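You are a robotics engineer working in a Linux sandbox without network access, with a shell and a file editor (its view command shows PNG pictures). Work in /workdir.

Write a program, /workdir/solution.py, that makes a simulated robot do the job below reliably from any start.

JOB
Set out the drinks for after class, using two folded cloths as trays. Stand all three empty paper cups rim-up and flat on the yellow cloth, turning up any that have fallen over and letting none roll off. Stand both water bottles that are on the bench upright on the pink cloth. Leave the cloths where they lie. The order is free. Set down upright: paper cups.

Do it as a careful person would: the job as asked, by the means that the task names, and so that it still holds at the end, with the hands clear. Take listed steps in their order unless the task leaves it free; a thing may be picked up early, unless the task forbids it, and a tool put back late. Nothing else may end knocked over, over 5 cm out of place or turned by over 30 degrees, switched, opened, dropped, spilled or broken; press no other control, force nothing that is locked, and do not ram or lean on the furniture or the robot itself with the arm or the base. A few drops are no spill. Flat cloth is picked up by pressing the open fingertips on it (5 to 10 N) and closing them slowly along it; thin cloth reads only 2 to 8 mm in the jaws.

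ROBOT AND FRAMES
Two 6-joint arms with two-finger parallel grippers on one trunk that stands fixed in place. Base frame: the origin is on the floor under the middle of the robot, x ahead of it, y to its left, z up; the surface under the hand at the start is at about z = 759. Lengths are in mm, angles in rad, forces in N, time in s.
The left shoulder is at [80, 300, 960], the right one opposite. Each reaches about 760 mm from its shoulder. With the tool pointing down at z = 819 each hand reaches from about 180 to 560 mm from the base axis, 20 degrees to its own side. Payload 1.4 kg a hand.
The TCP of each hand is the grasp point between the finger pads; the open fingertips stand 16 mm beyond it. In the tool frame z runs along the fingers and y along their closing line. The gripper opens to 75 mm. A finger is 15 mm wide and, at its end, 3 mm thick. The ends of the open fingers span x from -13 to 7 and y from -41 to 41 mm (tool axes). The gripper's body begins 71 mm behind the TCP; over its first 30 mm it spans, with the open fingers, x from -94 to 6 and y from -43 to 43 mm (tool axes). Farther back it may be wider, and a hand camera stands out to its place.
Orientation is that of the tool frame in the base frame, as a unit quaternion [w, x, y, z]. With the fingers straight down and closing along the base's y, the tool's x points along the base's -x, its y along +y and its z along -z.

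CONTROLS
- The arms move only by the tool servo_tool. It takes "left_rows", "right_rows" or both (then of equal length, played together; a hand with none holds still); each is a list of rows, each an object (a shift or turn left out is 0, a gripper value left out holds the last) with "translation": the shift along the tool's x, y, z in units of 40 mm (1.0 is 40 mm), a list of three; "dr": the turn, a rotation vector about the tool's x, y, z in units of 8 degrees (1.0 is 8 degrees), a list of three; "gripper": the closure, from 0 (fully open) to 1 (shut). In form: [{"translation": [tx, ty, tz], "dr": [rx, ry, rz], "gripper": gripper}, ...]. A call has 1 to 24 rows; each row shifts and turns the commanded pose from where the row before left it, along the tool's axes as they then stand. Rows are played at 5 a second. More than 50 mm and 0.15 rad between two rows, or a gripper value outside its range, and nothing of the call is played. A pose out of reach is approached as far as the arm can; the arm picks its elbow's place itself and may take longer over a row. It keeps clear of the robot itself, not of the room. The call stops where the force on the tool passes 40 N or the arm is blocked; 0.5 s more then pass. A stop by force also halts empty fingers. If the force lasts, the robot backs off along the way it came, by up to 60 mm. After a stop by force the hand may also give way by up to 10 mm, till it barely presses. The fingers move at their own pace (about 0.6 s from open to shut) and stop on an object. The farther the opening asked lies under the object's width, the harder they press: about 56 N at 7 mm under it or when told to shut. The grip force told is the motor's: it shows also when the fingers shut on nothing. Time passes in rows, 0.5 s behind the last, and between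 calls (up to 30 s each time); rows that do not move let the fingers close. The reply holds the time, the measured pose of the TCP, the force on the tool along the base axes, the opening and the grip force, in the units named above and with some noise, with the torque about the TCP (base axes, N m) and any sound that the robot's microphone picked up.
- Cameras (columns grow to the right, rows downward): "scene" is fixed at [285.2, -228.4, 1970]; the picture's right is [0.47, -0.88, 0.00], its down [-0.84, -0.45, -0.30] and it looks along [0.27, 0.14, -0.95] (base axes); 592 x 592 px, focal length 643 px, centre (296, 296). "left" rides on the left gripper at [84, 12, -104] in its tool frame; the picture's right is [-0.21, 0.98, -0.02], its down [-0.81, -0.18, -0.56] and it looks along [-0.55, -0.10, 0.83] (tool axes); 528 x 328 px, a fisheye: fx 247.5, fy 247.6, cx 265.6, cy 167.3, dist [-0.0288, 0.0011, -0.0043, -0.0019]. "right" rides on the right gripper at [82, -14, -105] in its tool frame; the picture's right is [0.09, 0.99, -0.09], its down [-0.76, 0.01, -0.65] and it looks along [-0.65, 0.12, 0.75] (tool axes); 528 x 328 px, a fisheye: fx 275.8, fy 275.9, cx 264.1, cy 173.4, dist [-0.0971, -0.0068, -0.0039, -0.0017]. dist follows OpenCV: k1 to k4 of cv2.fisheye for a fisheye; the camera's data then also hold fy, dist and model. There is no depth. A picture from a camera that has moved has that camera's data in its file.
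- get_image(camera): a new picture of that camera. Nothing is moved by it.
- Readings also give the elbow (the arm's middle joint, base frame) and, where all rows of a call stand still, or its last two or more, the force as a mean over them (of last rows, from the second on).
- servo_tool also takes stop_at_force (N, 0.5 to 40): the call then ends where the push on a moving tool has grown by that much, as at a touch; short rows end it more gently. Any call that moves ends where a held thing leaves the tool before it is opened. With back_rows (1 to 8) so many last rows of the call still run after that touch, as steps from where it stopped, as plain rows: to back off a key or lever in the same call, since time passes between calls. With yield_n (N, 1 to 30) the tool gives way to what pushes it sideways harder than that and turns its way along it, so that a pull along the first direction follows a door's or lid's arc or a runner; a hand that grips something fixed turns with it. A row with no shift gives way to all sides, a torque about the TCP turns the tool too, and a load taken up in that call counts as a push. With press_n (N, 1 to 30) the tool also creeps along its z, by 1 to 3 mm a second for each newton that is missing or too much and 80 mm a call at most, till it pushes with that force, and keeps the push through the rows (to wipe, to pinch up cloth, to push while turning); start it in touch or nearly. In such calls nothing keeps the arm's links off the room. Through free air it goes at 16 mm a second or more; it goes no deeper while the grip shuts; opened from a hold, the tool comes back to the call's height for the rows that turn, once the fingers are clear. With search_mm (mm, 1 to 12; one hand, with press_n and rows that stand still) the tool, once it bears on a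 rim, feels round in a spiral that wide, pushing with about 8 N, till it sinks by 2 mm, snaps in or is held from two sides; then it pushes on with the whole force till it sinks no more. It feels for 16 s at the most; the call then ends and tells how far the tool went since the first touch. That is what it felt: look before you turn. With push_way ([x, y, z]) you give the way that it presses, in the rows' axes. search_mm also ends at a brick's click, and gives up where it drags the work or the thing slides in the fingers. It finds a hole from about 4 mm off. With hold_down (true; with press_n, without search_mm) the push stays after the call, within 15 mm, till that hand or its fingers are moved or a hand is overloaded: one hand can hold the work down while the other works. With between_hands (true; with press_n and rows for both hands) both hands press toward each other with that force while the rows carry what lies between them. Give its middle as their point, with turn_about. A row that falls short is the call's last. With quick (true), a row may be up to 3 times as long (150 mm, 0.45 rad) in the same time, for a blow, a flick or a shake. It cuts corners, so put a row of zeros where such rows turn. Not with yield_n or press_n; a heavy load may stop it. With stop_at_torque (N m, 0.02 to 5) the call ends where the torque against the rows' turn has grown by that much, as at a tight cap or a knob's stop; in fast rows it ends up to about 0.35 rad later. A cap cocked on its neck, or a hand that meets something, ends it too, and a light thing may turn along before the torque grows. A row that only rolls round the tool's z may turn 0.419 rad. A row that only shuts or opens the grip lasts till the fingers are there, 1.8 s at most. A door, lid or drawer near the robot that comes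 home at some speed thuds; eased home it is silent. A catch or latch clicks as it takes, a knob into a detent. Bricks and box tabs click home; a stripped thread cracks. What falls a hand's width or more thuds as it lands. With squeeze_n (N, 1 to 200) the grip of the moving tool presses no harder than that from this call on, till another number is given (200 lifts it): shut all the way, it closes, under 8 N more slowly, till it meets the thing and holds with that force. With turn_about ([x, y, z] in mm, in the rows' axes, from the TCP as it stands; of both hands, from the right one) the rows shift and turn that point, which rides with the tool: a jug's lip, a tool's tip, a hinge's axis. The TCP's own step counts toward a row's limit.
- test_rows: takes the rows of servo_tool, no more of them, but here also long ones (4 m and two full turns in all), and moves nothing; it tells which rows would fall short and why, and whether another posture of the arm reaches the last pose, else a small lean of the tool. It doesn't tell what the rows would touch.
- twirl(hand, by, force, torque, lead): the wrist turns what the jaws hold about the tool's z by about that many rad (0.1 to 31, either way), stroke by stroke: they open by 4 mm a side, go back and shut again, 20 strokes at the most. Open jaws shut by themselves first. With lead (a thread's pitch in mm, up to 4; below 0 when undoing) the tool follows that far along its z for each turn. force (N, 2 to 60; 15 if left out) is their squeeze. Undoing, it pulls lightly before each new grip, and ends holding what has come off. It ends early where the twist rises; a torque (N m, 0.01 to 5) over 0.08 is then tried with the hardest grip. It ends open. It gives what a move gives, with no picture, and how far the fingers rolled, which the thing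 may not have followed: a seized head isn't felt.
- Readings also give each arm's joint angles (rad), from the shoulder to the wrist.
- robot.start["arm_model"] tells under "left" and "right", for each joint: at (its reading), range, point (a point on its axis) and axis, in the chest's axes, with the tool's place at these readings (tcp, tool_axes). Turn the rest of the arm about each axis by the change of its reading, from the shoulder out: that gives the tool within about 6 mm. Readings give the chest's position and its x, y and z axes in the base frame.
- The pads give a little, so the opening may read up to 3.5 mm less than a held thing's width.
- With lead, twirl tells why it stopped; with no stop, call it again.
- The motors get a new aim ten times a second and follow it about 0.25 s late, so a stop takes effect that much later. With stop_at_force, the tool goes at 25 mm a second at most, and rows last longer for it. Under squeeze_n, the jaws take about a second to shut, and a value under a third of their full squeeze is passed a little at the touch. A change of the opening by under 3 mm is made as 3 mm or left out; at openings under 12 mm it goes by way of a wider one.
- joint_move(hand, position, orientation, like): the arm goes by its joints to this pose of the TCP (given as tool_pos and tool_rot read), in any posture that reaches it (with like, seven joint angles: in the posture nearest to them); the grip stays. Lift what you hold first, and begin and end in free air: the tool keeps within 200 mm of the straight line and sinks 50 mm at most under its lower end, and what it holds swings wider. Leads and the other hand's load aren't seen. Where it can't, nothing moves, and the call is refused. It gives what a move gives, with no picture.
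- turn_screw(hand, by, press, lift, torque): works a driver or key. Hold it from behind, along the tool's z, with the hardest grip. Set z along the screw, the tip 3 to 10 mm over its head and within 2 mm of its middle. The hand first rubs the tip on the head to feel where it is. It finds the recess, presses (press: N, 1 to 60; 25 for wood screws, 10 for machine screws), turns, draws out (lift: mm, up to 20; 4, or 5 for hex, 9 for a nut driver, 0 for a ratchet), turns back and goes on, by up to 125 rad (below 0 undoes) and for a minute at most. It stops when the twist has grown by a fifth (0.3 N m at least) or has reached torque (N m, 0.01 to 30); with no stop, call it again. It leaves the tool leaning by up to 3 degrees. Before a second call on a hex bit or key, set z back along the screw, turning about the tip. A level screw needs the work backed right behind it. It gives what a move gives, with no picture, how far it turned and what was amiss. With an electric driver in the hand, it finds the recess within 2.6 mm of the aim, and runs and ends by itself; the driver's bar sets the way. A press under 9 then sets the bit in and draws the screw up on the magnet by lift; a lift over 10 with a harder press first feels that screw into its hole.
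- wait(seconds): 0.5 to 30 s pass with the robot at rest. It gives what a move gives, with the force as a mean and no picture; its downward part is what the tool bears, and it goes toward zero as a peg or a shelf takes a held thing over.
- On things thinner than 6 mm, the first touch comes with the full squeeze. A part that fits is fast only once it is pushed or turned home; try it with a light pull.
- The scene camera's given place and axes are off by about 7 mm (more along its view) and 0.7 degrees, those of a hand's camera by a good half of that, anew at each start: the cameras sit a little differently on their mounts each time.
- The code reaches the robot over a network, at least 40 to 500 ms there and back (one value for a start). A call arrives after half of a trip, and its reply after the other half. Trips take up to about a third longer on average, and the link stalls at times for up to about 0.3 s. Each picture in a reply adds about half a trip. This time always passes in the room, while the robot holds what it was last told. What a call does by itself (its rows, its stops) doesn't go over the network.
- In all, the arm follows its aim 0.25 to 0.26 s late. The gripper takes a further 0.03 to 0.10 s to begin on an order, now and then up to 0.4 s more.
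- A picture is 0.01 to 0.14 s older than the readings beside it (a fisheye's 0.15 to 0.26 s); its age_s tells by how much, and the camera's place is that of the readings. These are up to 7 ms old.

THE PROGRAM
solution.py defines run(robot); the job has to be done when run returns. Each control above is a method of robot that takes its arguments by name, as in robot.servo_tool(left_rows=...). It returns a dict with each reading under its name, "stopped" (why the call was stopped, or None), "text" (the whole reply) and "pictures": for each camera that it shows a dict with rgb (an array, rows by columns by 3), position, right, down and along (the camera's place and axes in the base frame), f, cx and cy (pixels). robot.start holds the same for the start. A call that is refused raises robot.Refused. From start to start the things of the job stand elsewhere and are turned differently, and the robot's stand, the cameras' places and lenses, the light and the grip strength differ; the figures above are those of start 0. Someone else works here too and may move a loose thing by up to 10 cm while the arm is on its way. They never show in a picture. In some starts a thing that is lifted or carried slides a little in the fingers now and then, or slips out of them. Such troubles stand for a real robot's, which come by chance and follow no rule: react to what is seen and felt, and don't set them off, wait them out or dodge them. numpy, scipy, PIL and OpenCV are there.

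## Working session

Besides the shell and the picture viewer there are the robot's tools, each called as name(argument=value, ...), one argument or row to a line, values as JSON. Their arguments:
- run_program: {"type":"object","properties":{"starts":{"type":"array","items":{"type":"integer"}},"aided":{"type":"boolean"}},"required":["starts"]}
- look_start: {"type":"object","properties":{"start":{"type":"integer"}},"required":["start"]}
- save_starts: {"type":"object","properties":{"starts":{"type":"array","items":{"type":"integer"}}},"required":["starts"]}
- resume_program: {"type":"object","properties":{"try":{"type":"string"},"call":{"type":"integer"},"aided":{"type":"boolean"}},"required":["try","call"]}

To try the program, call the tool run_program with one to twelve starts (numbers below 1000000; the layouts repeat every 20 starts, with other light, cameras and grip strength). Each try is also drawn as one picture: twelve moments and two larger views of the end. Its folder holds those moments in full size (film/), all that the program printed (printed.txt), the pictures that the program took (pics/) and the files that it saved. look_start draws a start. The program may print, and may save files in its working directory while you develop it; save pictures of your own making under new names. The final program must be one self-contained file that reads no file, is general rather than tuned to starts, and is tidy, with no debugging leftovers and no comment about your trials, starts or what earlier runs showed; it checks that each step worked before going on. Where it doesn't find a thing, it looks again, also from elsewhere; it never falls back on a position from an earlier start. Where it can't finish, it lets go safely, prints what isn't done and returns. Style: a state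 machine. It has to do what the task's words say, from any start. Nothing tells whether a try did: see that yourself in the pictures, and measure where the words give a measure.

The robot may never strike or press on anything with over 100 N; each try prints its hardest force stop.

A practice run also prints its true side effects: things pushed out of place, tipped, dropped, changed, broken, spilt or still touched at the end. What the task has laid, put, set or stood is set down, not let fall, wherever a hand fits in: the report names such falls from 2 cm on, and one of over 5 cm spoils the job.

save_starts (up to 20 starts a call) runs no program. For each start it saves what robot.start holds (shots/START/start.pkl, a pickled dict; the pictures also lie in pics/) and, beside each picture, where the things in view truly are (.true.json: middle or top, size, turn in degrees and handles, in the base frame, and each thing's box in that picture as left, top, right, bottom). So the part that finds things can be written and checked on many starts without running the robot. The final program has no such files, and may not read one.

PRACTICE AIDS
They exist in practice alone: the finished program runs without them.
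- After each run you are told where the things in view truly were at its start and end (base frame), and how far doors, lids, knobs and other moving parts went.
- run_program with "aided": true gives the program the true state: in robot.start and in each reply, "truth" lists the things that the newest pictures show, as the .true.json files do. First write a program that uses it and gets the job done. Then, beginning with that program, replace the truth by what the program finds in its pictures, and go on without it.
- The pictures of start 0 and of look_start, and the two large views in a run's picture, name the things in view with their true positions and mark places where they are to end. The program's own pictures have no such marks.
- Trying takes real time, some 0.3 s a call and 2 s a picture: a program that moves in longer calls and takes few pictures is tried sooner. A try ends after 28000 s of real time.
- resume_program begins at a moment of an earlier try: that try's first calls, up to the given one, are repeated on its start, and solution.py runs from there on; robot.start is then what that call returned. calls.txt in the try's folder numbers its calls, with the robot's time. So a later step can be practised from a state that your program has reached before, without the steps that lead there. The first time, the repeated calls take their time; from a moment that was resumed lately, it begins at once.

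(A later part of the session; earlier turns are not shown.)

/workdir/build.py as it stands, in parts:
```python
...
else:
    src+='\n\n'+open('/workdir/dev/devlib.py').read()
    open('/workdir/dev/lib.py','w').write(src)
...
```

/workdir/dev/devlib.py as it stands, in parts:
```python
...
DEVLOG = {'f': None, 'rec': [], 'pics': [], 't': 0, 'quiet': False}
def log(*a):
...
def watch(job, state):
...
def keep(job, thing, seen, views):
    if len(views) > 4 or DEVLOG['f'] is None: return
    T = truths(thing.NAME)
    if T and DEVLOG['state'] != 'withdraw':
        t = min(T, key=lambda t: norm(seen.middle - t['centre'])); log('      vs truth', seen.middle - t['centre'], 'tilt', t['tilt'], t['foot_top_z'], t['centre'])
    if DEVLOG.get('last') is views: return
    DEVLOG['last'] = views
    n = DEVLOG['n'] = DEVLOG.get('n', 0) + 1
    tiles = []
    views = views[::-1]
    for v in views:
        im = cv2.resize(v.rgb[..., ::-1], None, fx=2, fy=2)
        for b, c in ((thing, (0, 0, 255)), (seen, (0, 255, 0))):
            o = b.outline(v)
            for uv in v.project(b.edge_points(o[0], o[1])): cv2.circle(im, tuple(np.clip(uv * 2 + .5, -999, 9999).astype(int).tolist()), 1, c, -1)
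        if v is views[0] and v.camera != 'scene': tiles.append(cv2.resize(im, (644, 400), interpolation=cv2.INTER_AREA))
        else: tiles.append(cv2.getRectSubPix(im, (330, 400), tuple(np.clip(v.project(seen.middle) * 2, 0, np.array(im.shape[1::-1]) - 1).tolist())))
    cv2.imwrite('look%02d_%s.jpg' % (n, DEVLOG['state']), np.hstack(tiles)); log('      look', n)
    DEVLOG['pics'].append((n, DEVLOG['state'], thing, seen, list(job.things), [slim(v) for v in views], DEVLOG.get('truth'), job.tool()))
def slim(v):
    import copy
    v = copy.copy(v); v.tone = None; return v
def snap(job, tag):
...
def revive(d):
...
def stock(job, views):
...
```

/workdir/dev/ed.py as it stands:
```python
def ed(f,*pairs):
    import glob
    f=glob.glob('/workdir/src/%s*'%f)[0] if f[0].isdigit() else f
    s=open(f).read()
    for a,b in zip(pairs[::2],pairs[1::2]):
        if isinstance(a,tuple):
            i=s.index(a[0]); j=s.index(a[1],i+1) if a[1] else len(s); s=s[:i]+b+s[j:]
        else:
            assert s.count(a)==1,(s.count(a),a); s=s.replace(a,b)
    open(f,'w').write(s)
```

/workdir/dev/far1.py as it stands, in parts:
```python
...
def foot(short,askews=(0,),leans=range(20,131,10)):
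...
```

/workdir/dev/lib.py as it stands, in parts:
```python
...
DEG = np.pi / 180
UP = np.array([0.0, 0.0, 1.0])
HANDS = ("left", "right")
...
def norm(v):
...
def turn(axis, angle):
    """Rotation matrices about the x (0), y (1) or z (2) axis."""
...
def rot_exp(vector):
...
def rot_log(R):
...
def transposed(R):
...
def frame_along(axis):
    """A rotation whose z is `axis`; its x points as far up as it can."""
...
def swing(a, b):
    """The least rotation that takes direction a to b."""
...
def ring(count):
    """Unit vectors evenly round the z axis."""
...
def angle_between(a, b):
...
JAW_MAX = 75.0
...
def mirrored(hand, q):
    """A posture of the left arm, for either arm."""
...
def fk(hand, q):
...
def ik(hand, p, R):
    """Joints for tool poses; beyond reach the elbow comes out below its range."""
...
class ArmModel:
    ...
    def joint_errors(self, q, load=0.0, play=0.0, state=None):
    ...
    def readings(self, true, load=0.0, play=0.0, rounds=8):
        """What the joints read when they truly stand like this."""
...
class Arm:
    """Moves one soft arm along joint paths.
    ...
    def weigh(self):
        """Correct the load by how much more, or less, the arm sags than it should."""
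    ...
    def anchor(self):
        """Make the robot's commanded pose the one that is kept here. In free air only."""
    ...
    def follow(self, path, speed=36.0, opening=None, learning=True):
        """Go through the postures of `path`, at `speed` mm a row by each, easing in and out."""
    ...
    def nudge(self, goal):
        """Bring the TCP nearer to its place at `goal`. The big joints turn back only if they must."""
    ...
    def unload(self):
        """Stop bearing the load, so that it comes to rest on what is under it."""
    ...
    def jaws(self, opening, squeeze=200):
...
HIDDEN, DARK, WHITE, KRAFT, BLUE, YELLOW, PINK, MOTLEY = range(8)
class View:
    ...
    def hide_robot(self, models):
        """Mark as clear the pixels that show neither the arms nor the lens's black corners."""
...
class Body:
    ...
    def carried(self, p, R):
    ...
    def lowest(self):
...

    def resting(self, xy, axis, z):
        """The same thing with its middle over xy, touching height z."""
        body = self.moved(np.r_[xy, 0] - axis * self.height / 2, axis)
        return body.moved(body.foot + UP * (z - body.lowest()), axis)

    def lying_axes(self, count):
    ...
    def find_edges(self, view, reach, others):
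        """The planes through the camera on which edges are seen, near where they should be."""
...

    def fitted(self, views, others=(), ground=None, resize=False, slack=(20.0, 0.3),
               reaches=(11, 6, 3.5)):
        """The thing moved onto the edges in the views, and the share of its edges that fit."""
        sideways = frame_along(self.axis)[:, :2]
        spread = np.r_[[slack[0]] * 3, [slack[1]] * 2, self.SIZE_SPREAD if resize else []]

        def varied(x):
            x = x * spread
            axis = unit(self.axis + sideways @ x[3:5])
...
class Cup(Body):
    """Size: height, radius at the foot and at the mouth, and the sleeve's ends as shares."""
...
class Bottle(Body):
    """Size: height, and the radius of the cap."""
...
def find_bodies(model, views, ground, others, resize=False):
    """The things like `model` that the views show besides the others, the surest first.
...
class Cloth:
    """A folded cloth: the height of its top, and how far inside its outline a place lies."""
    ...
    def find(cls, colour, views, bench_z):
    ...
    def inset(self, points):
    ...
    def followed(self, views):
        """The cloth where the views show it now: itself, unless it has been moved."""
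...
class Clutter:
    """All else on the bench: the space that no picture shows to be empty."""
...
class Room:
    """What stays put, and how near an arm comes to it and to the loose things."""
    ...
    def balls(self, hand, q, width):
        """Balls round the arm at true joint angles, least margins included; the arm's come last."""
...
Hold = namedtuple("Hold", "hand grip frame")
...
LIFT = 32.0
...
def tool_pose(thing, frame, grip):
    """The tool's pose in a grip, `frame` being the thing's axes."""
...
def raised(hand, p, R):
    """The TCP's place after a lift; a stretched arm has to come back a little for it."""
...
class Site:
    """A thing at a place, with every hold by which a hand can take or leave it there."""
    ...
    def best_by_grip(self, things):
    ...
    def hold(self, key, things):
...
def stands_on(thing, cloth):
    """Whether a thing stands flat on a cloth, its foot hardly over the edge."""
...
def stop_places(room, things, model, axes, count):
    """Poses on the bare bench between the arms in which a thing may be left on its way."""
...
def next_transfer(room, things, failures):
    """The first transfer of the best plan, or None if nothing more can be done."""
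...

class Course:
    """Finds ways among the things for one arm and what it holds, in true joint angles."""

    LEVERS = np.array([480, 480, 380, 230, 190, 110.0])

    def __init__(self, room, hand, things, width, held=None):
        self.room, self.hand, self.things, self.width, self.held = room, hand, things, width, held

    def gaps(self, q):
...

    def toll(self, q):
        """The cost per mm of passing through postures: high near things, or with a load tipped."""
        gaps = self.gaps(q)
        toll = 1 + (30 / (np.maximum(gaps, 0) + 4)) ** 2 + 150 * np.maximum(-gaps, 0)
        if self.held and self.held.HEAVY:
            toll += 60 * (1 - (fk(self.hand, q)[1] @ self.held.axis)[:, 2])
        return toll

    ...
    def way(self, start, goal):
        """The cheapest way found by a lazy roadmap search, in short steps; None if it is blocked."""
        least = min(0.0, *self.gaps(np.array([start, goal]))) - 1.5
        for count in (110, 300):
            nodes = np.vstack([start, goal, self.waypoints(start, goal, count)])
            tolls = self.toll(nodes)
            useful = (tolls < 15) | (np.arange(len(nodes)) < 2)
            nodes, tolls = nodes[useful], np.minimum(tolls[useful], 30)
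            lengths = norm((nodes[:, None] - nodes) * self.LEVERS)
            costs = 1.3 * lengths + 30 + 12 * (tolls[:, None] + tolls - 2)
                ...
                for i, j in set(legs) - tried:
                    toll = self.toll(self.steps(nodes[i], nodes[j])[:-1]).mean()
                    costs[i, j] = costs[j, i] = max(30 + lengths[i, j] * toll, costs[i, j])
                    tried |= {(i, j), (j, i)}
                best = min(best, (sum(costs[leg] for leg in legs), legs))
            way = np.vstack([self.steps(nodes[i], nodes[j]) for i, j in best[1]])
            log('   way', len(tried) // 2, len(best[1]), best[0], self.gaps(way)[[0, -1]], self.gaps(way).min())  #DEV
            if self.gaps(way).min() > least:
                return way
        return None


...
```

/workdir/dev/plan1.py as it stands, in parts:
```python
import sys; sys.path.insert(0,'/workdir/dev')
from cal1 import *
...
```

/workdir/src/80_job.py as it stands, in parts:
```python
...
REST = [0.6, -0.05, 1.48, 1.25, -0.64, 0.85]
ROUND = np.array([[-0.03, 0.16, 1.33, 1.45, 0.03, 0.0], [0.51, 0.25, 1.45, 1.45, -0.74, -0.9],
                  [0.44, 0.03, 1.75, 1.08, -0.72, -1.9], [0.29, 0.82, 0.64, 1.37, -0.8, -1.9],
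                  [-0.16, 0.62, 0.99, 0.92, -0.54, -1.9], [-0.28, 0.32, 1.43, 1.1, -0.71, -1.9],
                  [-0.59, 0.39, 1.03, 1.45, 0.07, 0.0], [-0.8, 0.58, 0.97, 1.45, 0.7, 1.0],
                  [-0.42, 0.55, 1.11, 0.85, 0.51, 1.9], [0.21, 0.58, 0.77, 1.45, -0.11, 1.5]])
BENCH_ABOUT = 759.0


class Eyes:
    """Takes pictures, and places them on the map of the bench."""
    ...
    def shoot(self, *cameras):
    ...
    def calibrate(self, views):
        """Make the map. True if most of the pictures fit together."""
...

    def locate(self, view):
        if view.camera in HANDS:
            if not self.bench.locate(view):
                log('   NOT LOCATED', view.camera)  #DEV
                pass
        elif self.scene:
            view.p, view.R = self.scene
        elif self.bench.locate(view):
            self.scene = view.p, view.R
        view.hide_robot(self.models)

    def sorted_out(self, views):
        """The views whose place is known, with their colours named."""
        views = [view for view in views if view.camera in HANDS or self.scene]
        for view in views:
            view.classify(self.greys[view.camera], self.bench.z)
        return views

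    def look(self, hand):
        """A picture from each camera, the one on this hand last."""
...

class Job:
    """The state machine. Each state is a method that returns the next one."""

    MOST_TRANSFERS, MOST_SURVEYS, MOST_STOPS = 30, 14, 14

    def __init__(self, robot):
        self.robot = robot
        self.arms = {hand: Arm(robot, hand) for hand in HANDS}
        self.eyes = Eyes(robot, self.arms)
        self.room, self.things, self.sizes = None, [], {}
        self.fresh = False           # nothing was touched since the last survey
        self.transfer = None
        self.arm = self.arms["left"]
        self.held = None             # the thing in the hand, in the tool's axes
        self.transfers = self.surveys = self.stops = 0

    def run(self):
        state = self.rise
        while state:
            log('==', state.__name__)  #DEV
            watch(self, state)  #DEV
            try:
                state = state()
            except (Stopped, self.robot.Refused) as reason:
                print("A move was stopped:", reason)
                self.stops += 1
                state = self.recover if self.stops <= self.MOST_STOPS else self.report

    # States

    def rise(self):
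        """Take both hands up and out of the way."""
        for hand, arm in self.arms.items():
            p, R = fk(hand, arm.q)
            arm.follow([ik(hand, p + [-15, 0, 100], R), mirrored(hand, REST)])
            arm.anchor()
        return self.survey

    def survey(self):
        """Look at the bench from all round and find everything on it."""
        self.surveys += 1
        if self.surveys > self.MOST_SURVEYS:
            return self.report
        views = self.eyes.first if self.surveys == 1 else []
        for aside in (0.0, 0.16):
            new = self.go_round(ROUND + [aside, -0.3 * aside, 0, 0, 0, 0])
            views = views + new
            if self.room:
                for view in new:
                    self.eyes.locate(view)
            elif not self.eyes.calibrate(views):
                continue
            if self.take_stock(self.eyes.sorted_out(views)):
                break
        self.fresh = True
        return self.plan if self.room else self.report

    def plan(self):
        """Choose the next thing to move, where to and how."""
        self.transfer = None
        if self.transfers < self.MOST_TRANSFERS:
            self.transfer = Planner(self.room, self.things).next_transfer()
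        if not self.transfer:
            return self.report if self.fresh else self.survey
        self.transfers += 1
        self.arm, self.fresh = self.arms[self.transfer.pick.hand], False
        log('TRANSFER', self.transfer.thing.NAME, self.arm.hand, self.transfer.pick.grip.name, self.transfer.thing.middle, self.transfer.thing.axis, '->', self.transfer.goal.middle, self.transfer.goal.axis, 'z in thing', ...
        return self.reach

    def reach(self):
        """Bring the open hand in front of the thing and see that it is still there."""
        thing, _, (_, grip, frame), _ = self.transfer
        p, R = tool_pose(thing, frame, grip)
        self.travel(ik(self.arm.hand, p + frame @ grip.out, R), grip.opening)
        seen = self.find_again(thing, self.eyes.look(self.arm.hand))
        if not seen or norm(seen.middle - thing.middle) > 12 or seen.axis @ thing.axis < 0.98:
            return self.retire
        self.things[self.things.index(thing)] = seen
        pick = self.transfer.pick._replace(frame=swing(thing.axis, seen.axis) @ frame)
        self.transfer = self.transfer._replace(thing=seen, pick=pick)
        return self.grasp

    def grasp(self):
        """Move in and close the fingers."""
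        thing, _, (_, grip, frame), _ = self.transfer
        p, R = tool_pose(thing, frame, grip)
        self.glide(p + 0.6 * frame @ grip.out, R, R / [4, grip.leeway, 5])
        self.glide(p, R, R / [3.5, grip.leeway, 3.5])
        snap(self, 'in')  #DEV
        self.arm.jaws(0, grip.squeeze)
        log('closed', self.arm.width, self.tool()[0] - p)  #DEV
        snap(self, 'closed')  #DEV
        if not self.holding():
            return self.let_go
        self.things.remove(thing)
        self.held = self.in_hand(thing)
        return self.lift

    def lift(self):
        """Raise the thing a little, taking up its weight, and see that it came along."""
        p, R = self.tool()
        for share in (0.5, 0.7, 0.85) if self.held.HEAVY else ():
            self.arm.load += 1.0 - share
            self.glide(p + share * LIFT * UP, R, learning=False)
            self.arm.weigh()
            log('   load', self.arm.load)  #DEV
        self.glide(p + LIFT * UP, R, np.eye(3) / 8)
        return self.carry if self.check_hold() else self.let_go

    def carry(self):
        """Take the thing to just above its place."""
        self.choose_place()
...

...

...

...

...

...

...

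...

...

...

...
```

```bash
cd /workdir && cp src/80_job.py /tmp/80_old.py && cat > /tmp/e4.py <<'E'
import sys; sys.path.insert(0,'/workdir/dev')
from ed import ed
ed('80',
('''    def locate(self, view):''','''    def sorted_out'''),
'''    def locate(self, view):
        if view.camera in HANDS:
            self.bench.locate(view)
        elif self.scene:
            view.p, view.R = self.scene
        elif self.bench.locate(view):
            self.scene = view.p, view.R
        view.hide_robot(self.models)

''',
('class Job:',None),
'''class Job:
    """The state machine. Each state is a method that returns the next one."""

    MOST_TRANSFERS, MOST_SURVEYS, MOST_STOPS, MOST_APPROACHES = 30, 20, 14, 5

    def __init__(self, robot):
        self.robot = robot
        self.arms = {hand: Arm(robot, hand) for hand in HANDS}
        self.arm = self.arms["left"]
        self.eyes = Eyes(robot, self.arms)
        self.room, self.things, self.sizes = None, [], {}
        self.doubts = []             # where something isn't as it was at the last survey
        self.fresh = False           # nothing was touched since the last survey
        self.wary = True             # a doubt may break off the transfer; never twice in a row
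        self.transfer = None
        self.engaged = False         # the fingers are round the thing
        self.held = None             # the thing in the hand, in the tool's axes
        self.transfers = self.surveys = self.stops = self.failures = self.approaches = 0

    def run(self):
        state = self.rise
        while state:
            log('==', state.__name__)  #DEV
            watch(self, state)  #DEV
            try:
                state = state()
            except (Stopped, self.robot.Refused) as reason:
                print("A move was stopped:", reason)
                self.stops += 1
                state = self.recover if self.stops <= self.MOST_STOPS + 3 else self.report

    # States

    def rise(self):
        """Take both hands up and out of the way."""
        for hand, arm in self.arms.items():
            p, R = fk(hand, arm.q)
            arm.follow([ik(hand, p + [-15, 0, 100], R), mirrored(hand, REST)])
            arm.anchor()
        return self.survey

    def survey(self):
        """Look at the bench from all round and find everything; if need be, from elsewhere too."""
        self.surveys += 1
        if self.surveys > self.MOST_SURVEYS:
            return self.report
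        views = self.eyes.first if self.surveys == 1 else []
        for aside in (0.0, 0.16):
            new = self.go_round(ROUND + [aside, -0.3 * aside, 0, 0, 0, 0])
            views = views + new
            if self.room:
                for view in new:
                    self.eyes.locate(view)
            elif not self.eyes.calibrate(views):
                continue
            if self.take_stock(self.eyes.sorted_out(views)):
                break
        self.fresh, self.wary, self.doubts = True, not self.doubts, []
        return self.plan if self.room else self.report

    def plan(self):
        """Choose the next thing to move, where to and how."""
        self.transfer = None
        if self.transfers < self.MOST_TRANSFERS and self.stops < self.MOST_STOPS:
            self.transfer = next_transfer(self.room, self.things, self.failures)
        if not self.transfer:
            return self.report if self.fresh else self.survey
        self.transfers += 1
        self.arm, self.approaches = self.arms[self.transfer.pick.hand], 0
        log('TRANSFER', self.transfer.thing.NAME, self.arm.hand, self.transfer.pick.grip.name, self.transfer.thing.middle, self.transfer.thing.axis, '->', self.transfer.goal.middle, self.transfer.goal.axis, 'z in thing', self.transfer.pick.grip.R[:, 2], self.transfer.pick.grip.cost)  #DEV
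        return self.reach

    def reach(self):
        """Bring the open hand in front of the thing, seeing on the way that it is still there."""
        thing, _, (hand, grip, frame), _ = self.transfer
        p, R = tool_pose(thing, frame, grip)
        course = self.course(grip.opening)
        way, free = course.way(self.joints(), ik(hand, p + frame @ grip.out, R))
        if not free:
            self.failures += 1
            return self.plan
        self.fresh = False
        near = np.argmax(course.gaps(way, only=thing) < 115)
        for part in np.split(way, [near] if near > 3 else []):
            self.travel(course, part)
            views = self.eyes.look(hand)
            self.check_room(views)
            if self.doubts:
                return self.retire
        seen = self.find_again(thing, views)
        if not seen or norm(seen.middle - thing.middle) > 12 or seen.axis @ thing.axis < 0.98:
            return self.lose(thing, self.retire)
        self.things[self.things.index(thing)] = seen
        pick = Hold(hand, grip, swing(thing.axis, seen.axis) @ frame)
        self.transfer = self.transfer._replace(thing=seen, pick=pick)
        return self.grasp

    def grasp(self):
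        """Move in, close the fingers and feel that they hold something."""
        thing, _, (_, grip, frame), _ = self.transfer
        p, R = tool_pose(thing, frame, grip)
        self.engaged = True
        self.glide(p + 0.6 * frame @ grip.out, R, R / [4, grip.leeway, 5])
        self.glide(p, R, R / [3.5, grip.leeway, 3.5])
        snap(self, 'in')  #DEV
        self.arm.jaws(0, grip.squeeze)
        log('closed', self.arm.width, self.tool()[0] - p)  #DEV
        snap(self, 'closed')  #DEV
        if not self.holding():
            return self.lose(thing, self.let_go)
        self.things.remove(thing)
        self.held = self.in_hand(thing)
        return self.lift

    def lift(self):
        """Raise the thing a little, taking up its weight, and see that it came along."""
        p, R = self.tool()
        top = raised(self.arm.hand, p, R)
        for share in (0.5, 0.7, 0.85) if self.held.HEAVY else ():
            self.arm.load += 1.0 - share
            self.glide(p + share * (top - p), R, learning=False)
            self.arm.weigh()
            log('   load', self.arm.load)  #DEV
        self.glide(top, R, np.eye(3) / 8)
        return self.carry if self.check_hold() else self.let_go

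    def carry(self):
        """Take the thing to just above its place or, failing that, above another free place."""
        self.approaches += 1
        course = self.course(self.arm.width)
        for goal, place in self.places() if self.approaches <= self.MOST_APPROACHES else ():
            p, R = tool_pose(goal, place.frame, place.grip)
            way, free = course.way(self.joints(), ik(place.hand, raised(place.hand, p, R), R))
            if free:
                break
        else:
            return self.put_down
        if goal is not self.transfer.goal: log('NOTE other place', goal.middle, goal.axis)  #DEV
        self.transfer, before = self.transfer._replace(goal=goal, place=place), self.held
        self.travel(course, way)
        if not self.check_hold():
            return self.let_go
        slid = angle_between(self.held.axis, before.axis) > (2 + self.approaches) * DEG
        return self.carry if slid or self.in_doubt(goal) else self.set_down

    def set_down(self):
        """Lower the thing until it stands."""
        _, goal, _, (_, grip, frame) = self.transfer
        R = frame @ grip.R
        R = swing(R @ self.held.axis, goal.axis) @ R
        p = goal.foot - R @ self.held.foot
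        self.glide(p + 11 * UP, R, np.eye(3) / [2, 2, 4])
        self.glide(p, R, np.eye(3) / [3, 3, 4], learning=False)
        log('down', self.held.carried(*self.tool()).foot - goal.foot)  #DEV
        if self.held.HEAVY:
            self.arm.unload()
            log('unloaded', self.held.carried(*self.tool()).foot - goal.foot)  #DEV
        snap(self, 'down')  #DEV
        return self.let_go

    def put_down(self):
        """With nowhere to take it, lower the thing onto whatever is under it."""
        p, R = self.tool()
        shell = self.held.carried(p, R).shell(8, 24)
        self.failures += 1
        for drop in range(0, 400, 2):
            points = shell - drop * UP
            gaps = [points[:, 2] - self.room.ground(points), self.room.clutter.distance(points)]
            if np.min(gaps + [thing.distance(points) for thing in self.things]) < 2:
                break
        with contextlib.suppress(Stopped):
            self.glide(p - drop * UP, R, learning=False)
        return self.let_go

    def let_go(self):
        """Open the fingers, draw them off the thing and see how it stands."""
        grip = self.transfer.pick.grip
        p, R = self.tool()
        thing = self.held.carried(p, R) if self.held else None
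        self.held, self.engaged, self.arm.load = None, False, 0.0
        if thing:
            self.things.append(thing)
        self.arm.jaws(grip.release)
        snap(self, 'open')  #DEV
        self.glide(p + R @ grip.R.T @ grip.out, R)
        if not thing:
            return self.retire
        seen = self.find_again(thing, self.eyes.look(self.arm.hand))
        if not seen:
            return self.lose(thing, self.retire)
        self.things[-1] = seen
        return self.withdraw

    def withdraw(self):
        """Go back to rest, and see whether everything is as it should be."""
        self.go_to_rest()
        self.wary = True
        self.check_room(self.eyes.look(self.arm.hand))
        thing, goal = self.things[-1], self.transfer.goal
        cloth = self.room.cloths[thing.CLOTH]
        amiss = stands_on(goal, cloth) and not stands_on(thing, cloth)
        return self.survey if self.doubts or amiss else self.plan

    def retire(self):
        """Go back to rest after a surprise."""
        self.go_to_rest()
        return self.survey

    def recover(self):
        """After a stopped move: go on with what is still held, else start afresh."""
        self.failures += 1
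        if self.held and self.check_hold():
            return self.carry if self.stops < self.MOST_STOPS else self.put_down
        if self.engaged:
            return self.let_go
        return self.retire if self.room else self.survey

    def report(self):
        """Say what is done and what isn't."""
        for kind, name in ((Cup, "yellow"), (Bottle, "pink")):
            done = sum(type(thing) is kind and stands_on(thing, self.room.cloths[kind.CLOTH])
                       for thing in self.things)
            print("Done:" if done == kind.COUNT else "NOT done:",
                  f"{done} of {kind.COUNT} {kind.NAME}s stand on the {name} cloth.")
        final(self)  #DEV

    # Seeing

    def go_round(self, postures):
        views = self.eyes.shoot("scene")
        for hand, arm in self.arms.items():
            self.arm = arm
            for q in mirrored(hand, [*postures, REST]):
                arm.follow([(arm.q + q) / 2 - [0, 0.08, 0, 0, 0, 0], q], opening=JAW_MAX)
                views += self.eyes.shoot(hand)
        return views

    def take_stock(self, views):
        """Find the cloths, the things and the clutter. True if nothing is missing."""
        bench = self.eyes.bench
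        cloths = {colour: self.room.cloths[colour].followed(views) if self.room
                  else Cloth.find(colour, views, bench.z) for colour in (YELLOW, PINK)}
        if not all(cloths.values()):
            return False
        self.room = Room(self.eyes.models, bench.z, cloths)
        again = [self.find_again(thing, views, sure=True) for thing in self.things]
        self.things = [seen for seen in again if seen]
        for kind in (Bottle, Cup):
            found = find_bodies(kind(UP, UP, self.sizes.get(kind, kind.SIZE)), views,
                                self.room.ground, self.things, kind not in self.sizes)
            if found:
                self.sizes[kind] = np.median([thing.size for thing in found], axis=0)
            self.things += found
        self.room.clutter = Clutter(views, bench, cloths.values(), self.things)
        stock(self, views)  #DEV
        return len(self.things) == Cup.COUNT + Bottle.COUNT

    def others(self, thing):
        """What may hide a thing on the bench."""
        held = [self.held.carried(*self.tool())] if self.held and thing in self.things else []
        return [other for other in self.things if other is not thing] + held

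    def find_again(self, thing, views, guesses=None, sure=False):
        """The thing as the views show it near where it was, or near one of the guesses; or None."""
        others = self.others(thing)
        seen, share = thing.fitted(views, others, slack=NEAR)
        first = share  #DEV
        if share < 0.72:
            guesses = guesses or [thing.carried(shift, np.eye(3)) for shift in 12 * ring(6)]
            rough, _ = max((guess.fitted(views, others, slack=NEAR) for guess in guesses),
                           key=lambda fit: fit[1] - 0.1 * angle_between(fit[0].axis, thing.axis))
            better = rough.fitted(views, others, slack=NEAR, reaches=(6, 3.5))
            if better[1] > share + 0.06 + 0.1 * angle_between(rough.axis, thing.axis):
                seen, share = better
        likeness = max(seen.likeness(views)[0][0], 0)
        log('   again', thing.NAME, seen.middle - thing.middle, angle_between(seen.axis, thing.axis) / DEG, 'tilt', seen.tilt / DEG, 'low', seen.lowest() - self.room.z, 'share', first, share, 'like', likeness)  #DEV
        keep(self, thing, seen, views)  #DEV
        if sure:
            return seen if share * likeness > 0.3 else None
        return seen if share > 0.3 and share + likeness > 0.7 else None

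    def check_room(self, views):
        """Note a doubt for each cloth, and each thing in plain sight, that isn't where it was."""
        if not self.wary:
            return
        for thing in self.things:
            if thing.in_sight(views, self.others(thing)):
                seen = self.find_again(thing, views)
                if not seen or norm(seen.middle - thing.middle) > 10:
                    self.doubts.append(Vicinity(thing.middle, thing.highest()))
                    log('NOTE doubt', thing.NAME, thing.middle)  #DEV
        self.doubts += [Vicinity(cloth.middle, cloth.z) for cloth in self.room.cloths.values()
                        if cloth.followed(views) is not cloth]

    def in_doubt(self, place):
        return any(norm(place.middle[:2] - doubt.middle) < 200 for doubt in self.doubts)

    def lose(self, thing, state):
        """Note that a thing isn't where it was thought to be, and go on to this state."""
        self.failures += 1
        self.doubts.append(Vicinity(thing.middle, thing.highest()))
        return state

    def holding(self):
        return self.arm.width > 0.35 * self.transfer.pick.grip.width

    def check_hold(self):
        """See how the thing sits in the hand. False if it is gone."""
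        views = self.eyes.look(self.arm.hand)
        p, R = self.tool()
        thing = self.held.carried(p, R)
        if not self.holding():
            log('NOTE lost', self.arm.width)  #DEV
            keep(self, thing, thing, views)  #DEV
            ground = self.room.ground(thing.middle[None])[0]
            self.held = None
            self.things.append(thing.resting(thing.middle[:2], thing.axis, ground))
            return self.lose(self.things[-1], False)
        slid = [self.held.carried(p - sunk * UP, R @ turn(1, step * (6 + abs(step) / 2) * DEG))
                for sunk in (0, 7) for step in range(-9, 10)]
        seen = self.find_again(thing, views, slid)
        if seen and not (self.droops() and seen.axis @ thing.axis > 0.75):
            self.held = self.in_hand(seen)
        self.check_room(views)
        return True

    def droops(self):
        """A cup held by its foot hinges in the fingers, and comes level again as it is laid down."""
        return self.transfer.pick.grip.name == "foot"

    # Moving

    def joints(self):
        arm = self.arm
        return arm.q + self.eyes.models[arm.hand].joint_errors(arm.q, arm.load, arm.play)

    def tool(self):
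        return fk(self.arm.hand, self.joints())

    def in_hand(self, thing):
        p, R = self.tool()
        return thing.carried(-R.T @ p, R.T)

    def places(self):
        """The goal and then other places where the held thing can be left, each with its hold."""
        grip, frame = self.transfer.pick.grip, frame_along(self.held.axis)
        grip = grip._replace(p=-frame.T @ self.held.foot, R=frame.T, opening=grip.release,
                             out=frame.T @ grip.R.T @ grip.out, tilt=np.pi)
        key, here = HANDS.index(self.arm.hand), self.held.carried(*self.tool())
        for axes, count in (((), 0), ([UP], 9), ([*here.lying_axes(12), -UP], 4)):
            spots = stop_places(self.room, self.things, here, axes, count) if count else []
            for goal in sorted(spots or [self.transfer.goal],
                               key=lambda spot: norm(spot.middle - here.middle)):
                site = Site(goal, [grip], self.room, vacant=goal is not self.transfer.goal)
                if not self.in_doubt(goal) and site.best_by_grip(self.things)[key] < np.inf:
                    yield goal, site.hold(key, self.things)

    def course(self, width):
        return Course(self.room, self.arm.hand, self.things + self.doubts, width, self.held,
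                      50.0 if self.held and self.droops() else 0.0)

    def travel(self, course, way):
        """Go along a way of true joint angles, the slower the nearer it comes to things."""
        arm, model = self.arm, self.eyes.models[self.arm.hand]
        arm.follow(model.readings(way, arm.load), np.clip(8 + 0.7 * course.gaps(way), 8, 36),
                   None if self.held else course.width)

    def glide(self, p, R, gauge=np.zeros((3, 3)), learning=True):
        """Go slowly and straight to a true pose of the tool, until the miss @ gauge is under 1."""
        arm, model = self.arm, self.eyes.models[self.arm.hand]
        start, turned = self.tool()
        shares = np.linspace(0, 1, 5)[1:, None]
        true = ik(arm.hand, start + shares * (p - start),
                  rot_exp(shares * rot_log(R @ turned.T)) @ turned)
        arm.follow(model.readings(true, arm.load), 9.0, learning=learning)
        e0 = [self.tool()[0] - p]  #DEV
        for _ in range(4):
            if norm((self.tool()[0] - p) @ gauge) < 1:
                break
            arm.nudge(model.readings(true[-1], arm.load, arm.play))
            e0.append(self.tool()[0] - p)  #DEV
        log('   glide', *np.round(e0, 1), 'rot', (rot_log(self.tool()[1] @ R.T) / DEG).round(1), 'q', arm.q)  #DEV

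    def go_to_rest(self):
        rest, course = mirrored(self.arm.hand, REST), self.course(self.arm.width)
        errors = self.eyes.models[self.arm.hand].joint_errors(rest)
        self.travel(course, course.way(self.joints(), rest + errors)[0])
        self.arm.anchor()


def run(robot):
    Job(robot).run()
''',
'BENCH_ABOUT = 759.0\n','BENCH_ABOUT = 759.0\nNEAR = 10.0, 0.15                    # how far a thing that is found again may shift and tilt\n')
ed('50','''    def resting(self, xy, axis, z):''','''    def highest(self):
        return self.foot[2] + np.max(self.heights * self.axis[2] + self.radii * norm(self.axis[:2]))

    def resting(self, xy, axis, z):''',
'''    def fitted(self, views''','''    def in_sight(self, views, others):
        edges = sum(len(self.find_edges(view, 3.5, others)[0]) for view in views)
        return edges >= 30 and self.likeness(views)[1][0] > 0.25

    def fitted(self, views''')
ed('10','import copy\n','import contextlib\nimport copy\n')
ed('75',
'class Course:','''class Vicinity:
    """Where a thing that has gone astray may be. It is kept out of as far as possible."""

    def __init__(self, middle, top):
        self.middle, self.top = middle[:2], top

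    def distance(self, points):
        out = np.maximum(norm(points[..., :2] - self.middle) - 140, points[..., 2] - self.top)
        return 8 + np.maximum(out, out / 25)


class Course:''',
('''    def __init__(self, room, hand, things''','''    def toll('''),
'''    def __init__(self, room, hand, things, width, held, droop):
        self.room, self.hand, self.things = room, hand, things
        self.width, self.held, self.droop = width, held, droop

    def gaps(self, q, only=None):
        """How near each posture comes to anything, or to only one thing."""
        centres, radii = self.room.balls(self.hand, q, self.width)
        if only:
            return (only.distance(centres) - radii).min(1)
        if self.held:
            p, R = fk(self.hand, q)
            shell = p[:, None] + self.held.shell(7, 14) @ transposed(R)
            shell -= np.clip(shell[..., 2:] - self.room.z - LIFT, 0, self.droop) * UP
            centres, radii = np.hstack([centres, shell]), np.r_[radii, np.zeros(shell.shape[1])]
        distances = [self.room.distance(self.hand, centres), centres[..., 2] - self.room.z]
        return (np.min(distances + [thing.distance(centres) for thing in self.things], 0)
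                - radii).min(1)

''',
'in short steps; None if it is blocked."""','in short steps, and if it is free."""',
'''                return way
        return None''','''                return way, True
        return way, False''')
E
python3 /tmp/e4.py; cat >> dev/devlib.py <<'E'
def final(job):
    if job.room: print('END', [(t.NAME[0], round(t.tilt / DEG, 1), round(float(job.room.cloths[t.CLOTH].inset(t.foot)[0] - t.radii[0]))) for t in job.things])
E
python3 - <<'E'
import sys; sys.path.insert(0,'/workdir/dev')
from ed import ed
ed('dev/devlib.py',"    if T and DEVLOG['state'] != 'withdraw':\n        t = min(T, key=lambda t: norm(seen.middle - t['centre'])); log(","    if T:\n        t = min(T, key=lambda t: norm(seen.middle - t['centre']))\n        if norm(seen.middle - t['centre']) < 70: log(")
E
python3 build.py
cat > dev/alarm1.py <<'E'
import sys,glob; sys.path.insert(0,'/workdir/dev')
from cal1 import *
DEVLOG['quiet']=True
for d in sorted(sum([glob.glob('/workdir/runs/'+a) for a in sys.argv[1:]],[])):
    J=revive(d); job=object.__new__(Job); job.room=J['room']; job.wary=True; out=[]; N=0; t0=time.time()
    for n,state,thing,seen,things,views,truth,tool in J['pics']:
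        if state in('stock','let_go'): continue
        job.things=things; job.doubts=[]; job.tool=lambda:tool; job.held=job.in_hand(seen) if state in('lift','carry','recover') else None; N+=1
        job.check_room(views)
        for v in job.doubts:
            t=[t for t in things if norm(t.middle[:2]-v.middle)<1]
            s=t and job.find_again(t[0],views)
            out.append('%d%s:%s%s%s'%(n,state[:4],t[0].NAME[0] if t else 'CLOTH',v.middle.round().astype(int),round(float(norm(s.middle-t[0].middle))) if s else '?'))
    print(d[-8:],N,'%.1fs'%((time.time()-t0)/N),*out)
E
python3 dev/alarm1.py '014*'
```

```text
_start10 29 0.3s
_start11 32 0.3s 7lift:c[438 -80]19 8carr:c[438 -80]19 10with:c[438 -80]19
_start12 32 0.3s
_start14 24 0.3s 2lift:c[ 649 -244]11 3carr:c[ 649 -244]11 5with:c[ 649 -244]11
_start15 28 0.2s 31reac:b[315 453]10 32lift:b[315 453]12
4_start2 20 0.2s 23carr:c[443 478]?
4_start3 29 0.2s 12lift:c[ 511 -320]16 13carr:c[ 511 -320]15 15with:c[ 511 -320]16 26reac:c[ 658 -146]?
4_start4 29 0.2s
4_start5 37 0.2s
4_start6 21 0.2s
4_start7 24 0.3s 8carr:c[ 740 -240]13
4_start8 20 0.2s
```

```bash
cd /workdir && wc -l src/*.py && cat mk.sh build.py
```

```text
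   303 src/10_kin.py
   160 src/20_arm.py
   133 src/30_view.py
   193 src/40_bench.py
   329 src/50_things.py
   154 src/60_room.py
   326 src/70_plan.py
    88 src/75_course.py
   462 src/80_job.py
  2148 total
#!/bin/bash
# ./mk.sh "dict(snap=1,limit=3)"
cd /workdir; python3 build.py dev/tail_job.py; echo "OPTS=${1:-dict()}" >> solution.py; python3 -c "import ast;ast.parse(open('/workdir/solution.py').read())"
import sys,glob,re
# python3 build.py [tail.py]  -> dev build;  python3 build.py final -> clean build
arg=sys.argv[1] if len(sys.argv)>1 else None
src='\n\n\n'.join(open(f).read().strip('\n') for f in sorted(glob.glob('/workdir/src/*.py')))+'\n'
if arg=='final':
    src=''.join(l for l in src.splitlines(True) if '#DEV' not in l)
    open('/workdir/solution.py','w').write(src)
else:
    src+='\n\n'+open('/workdir/dev/devlib.py').read()
    open('/workdir/dev/lib.py','w').write(src)
    if arg: open('/workdir/solution.py','w').write(src+'\n\n'+open(arg).read())
```

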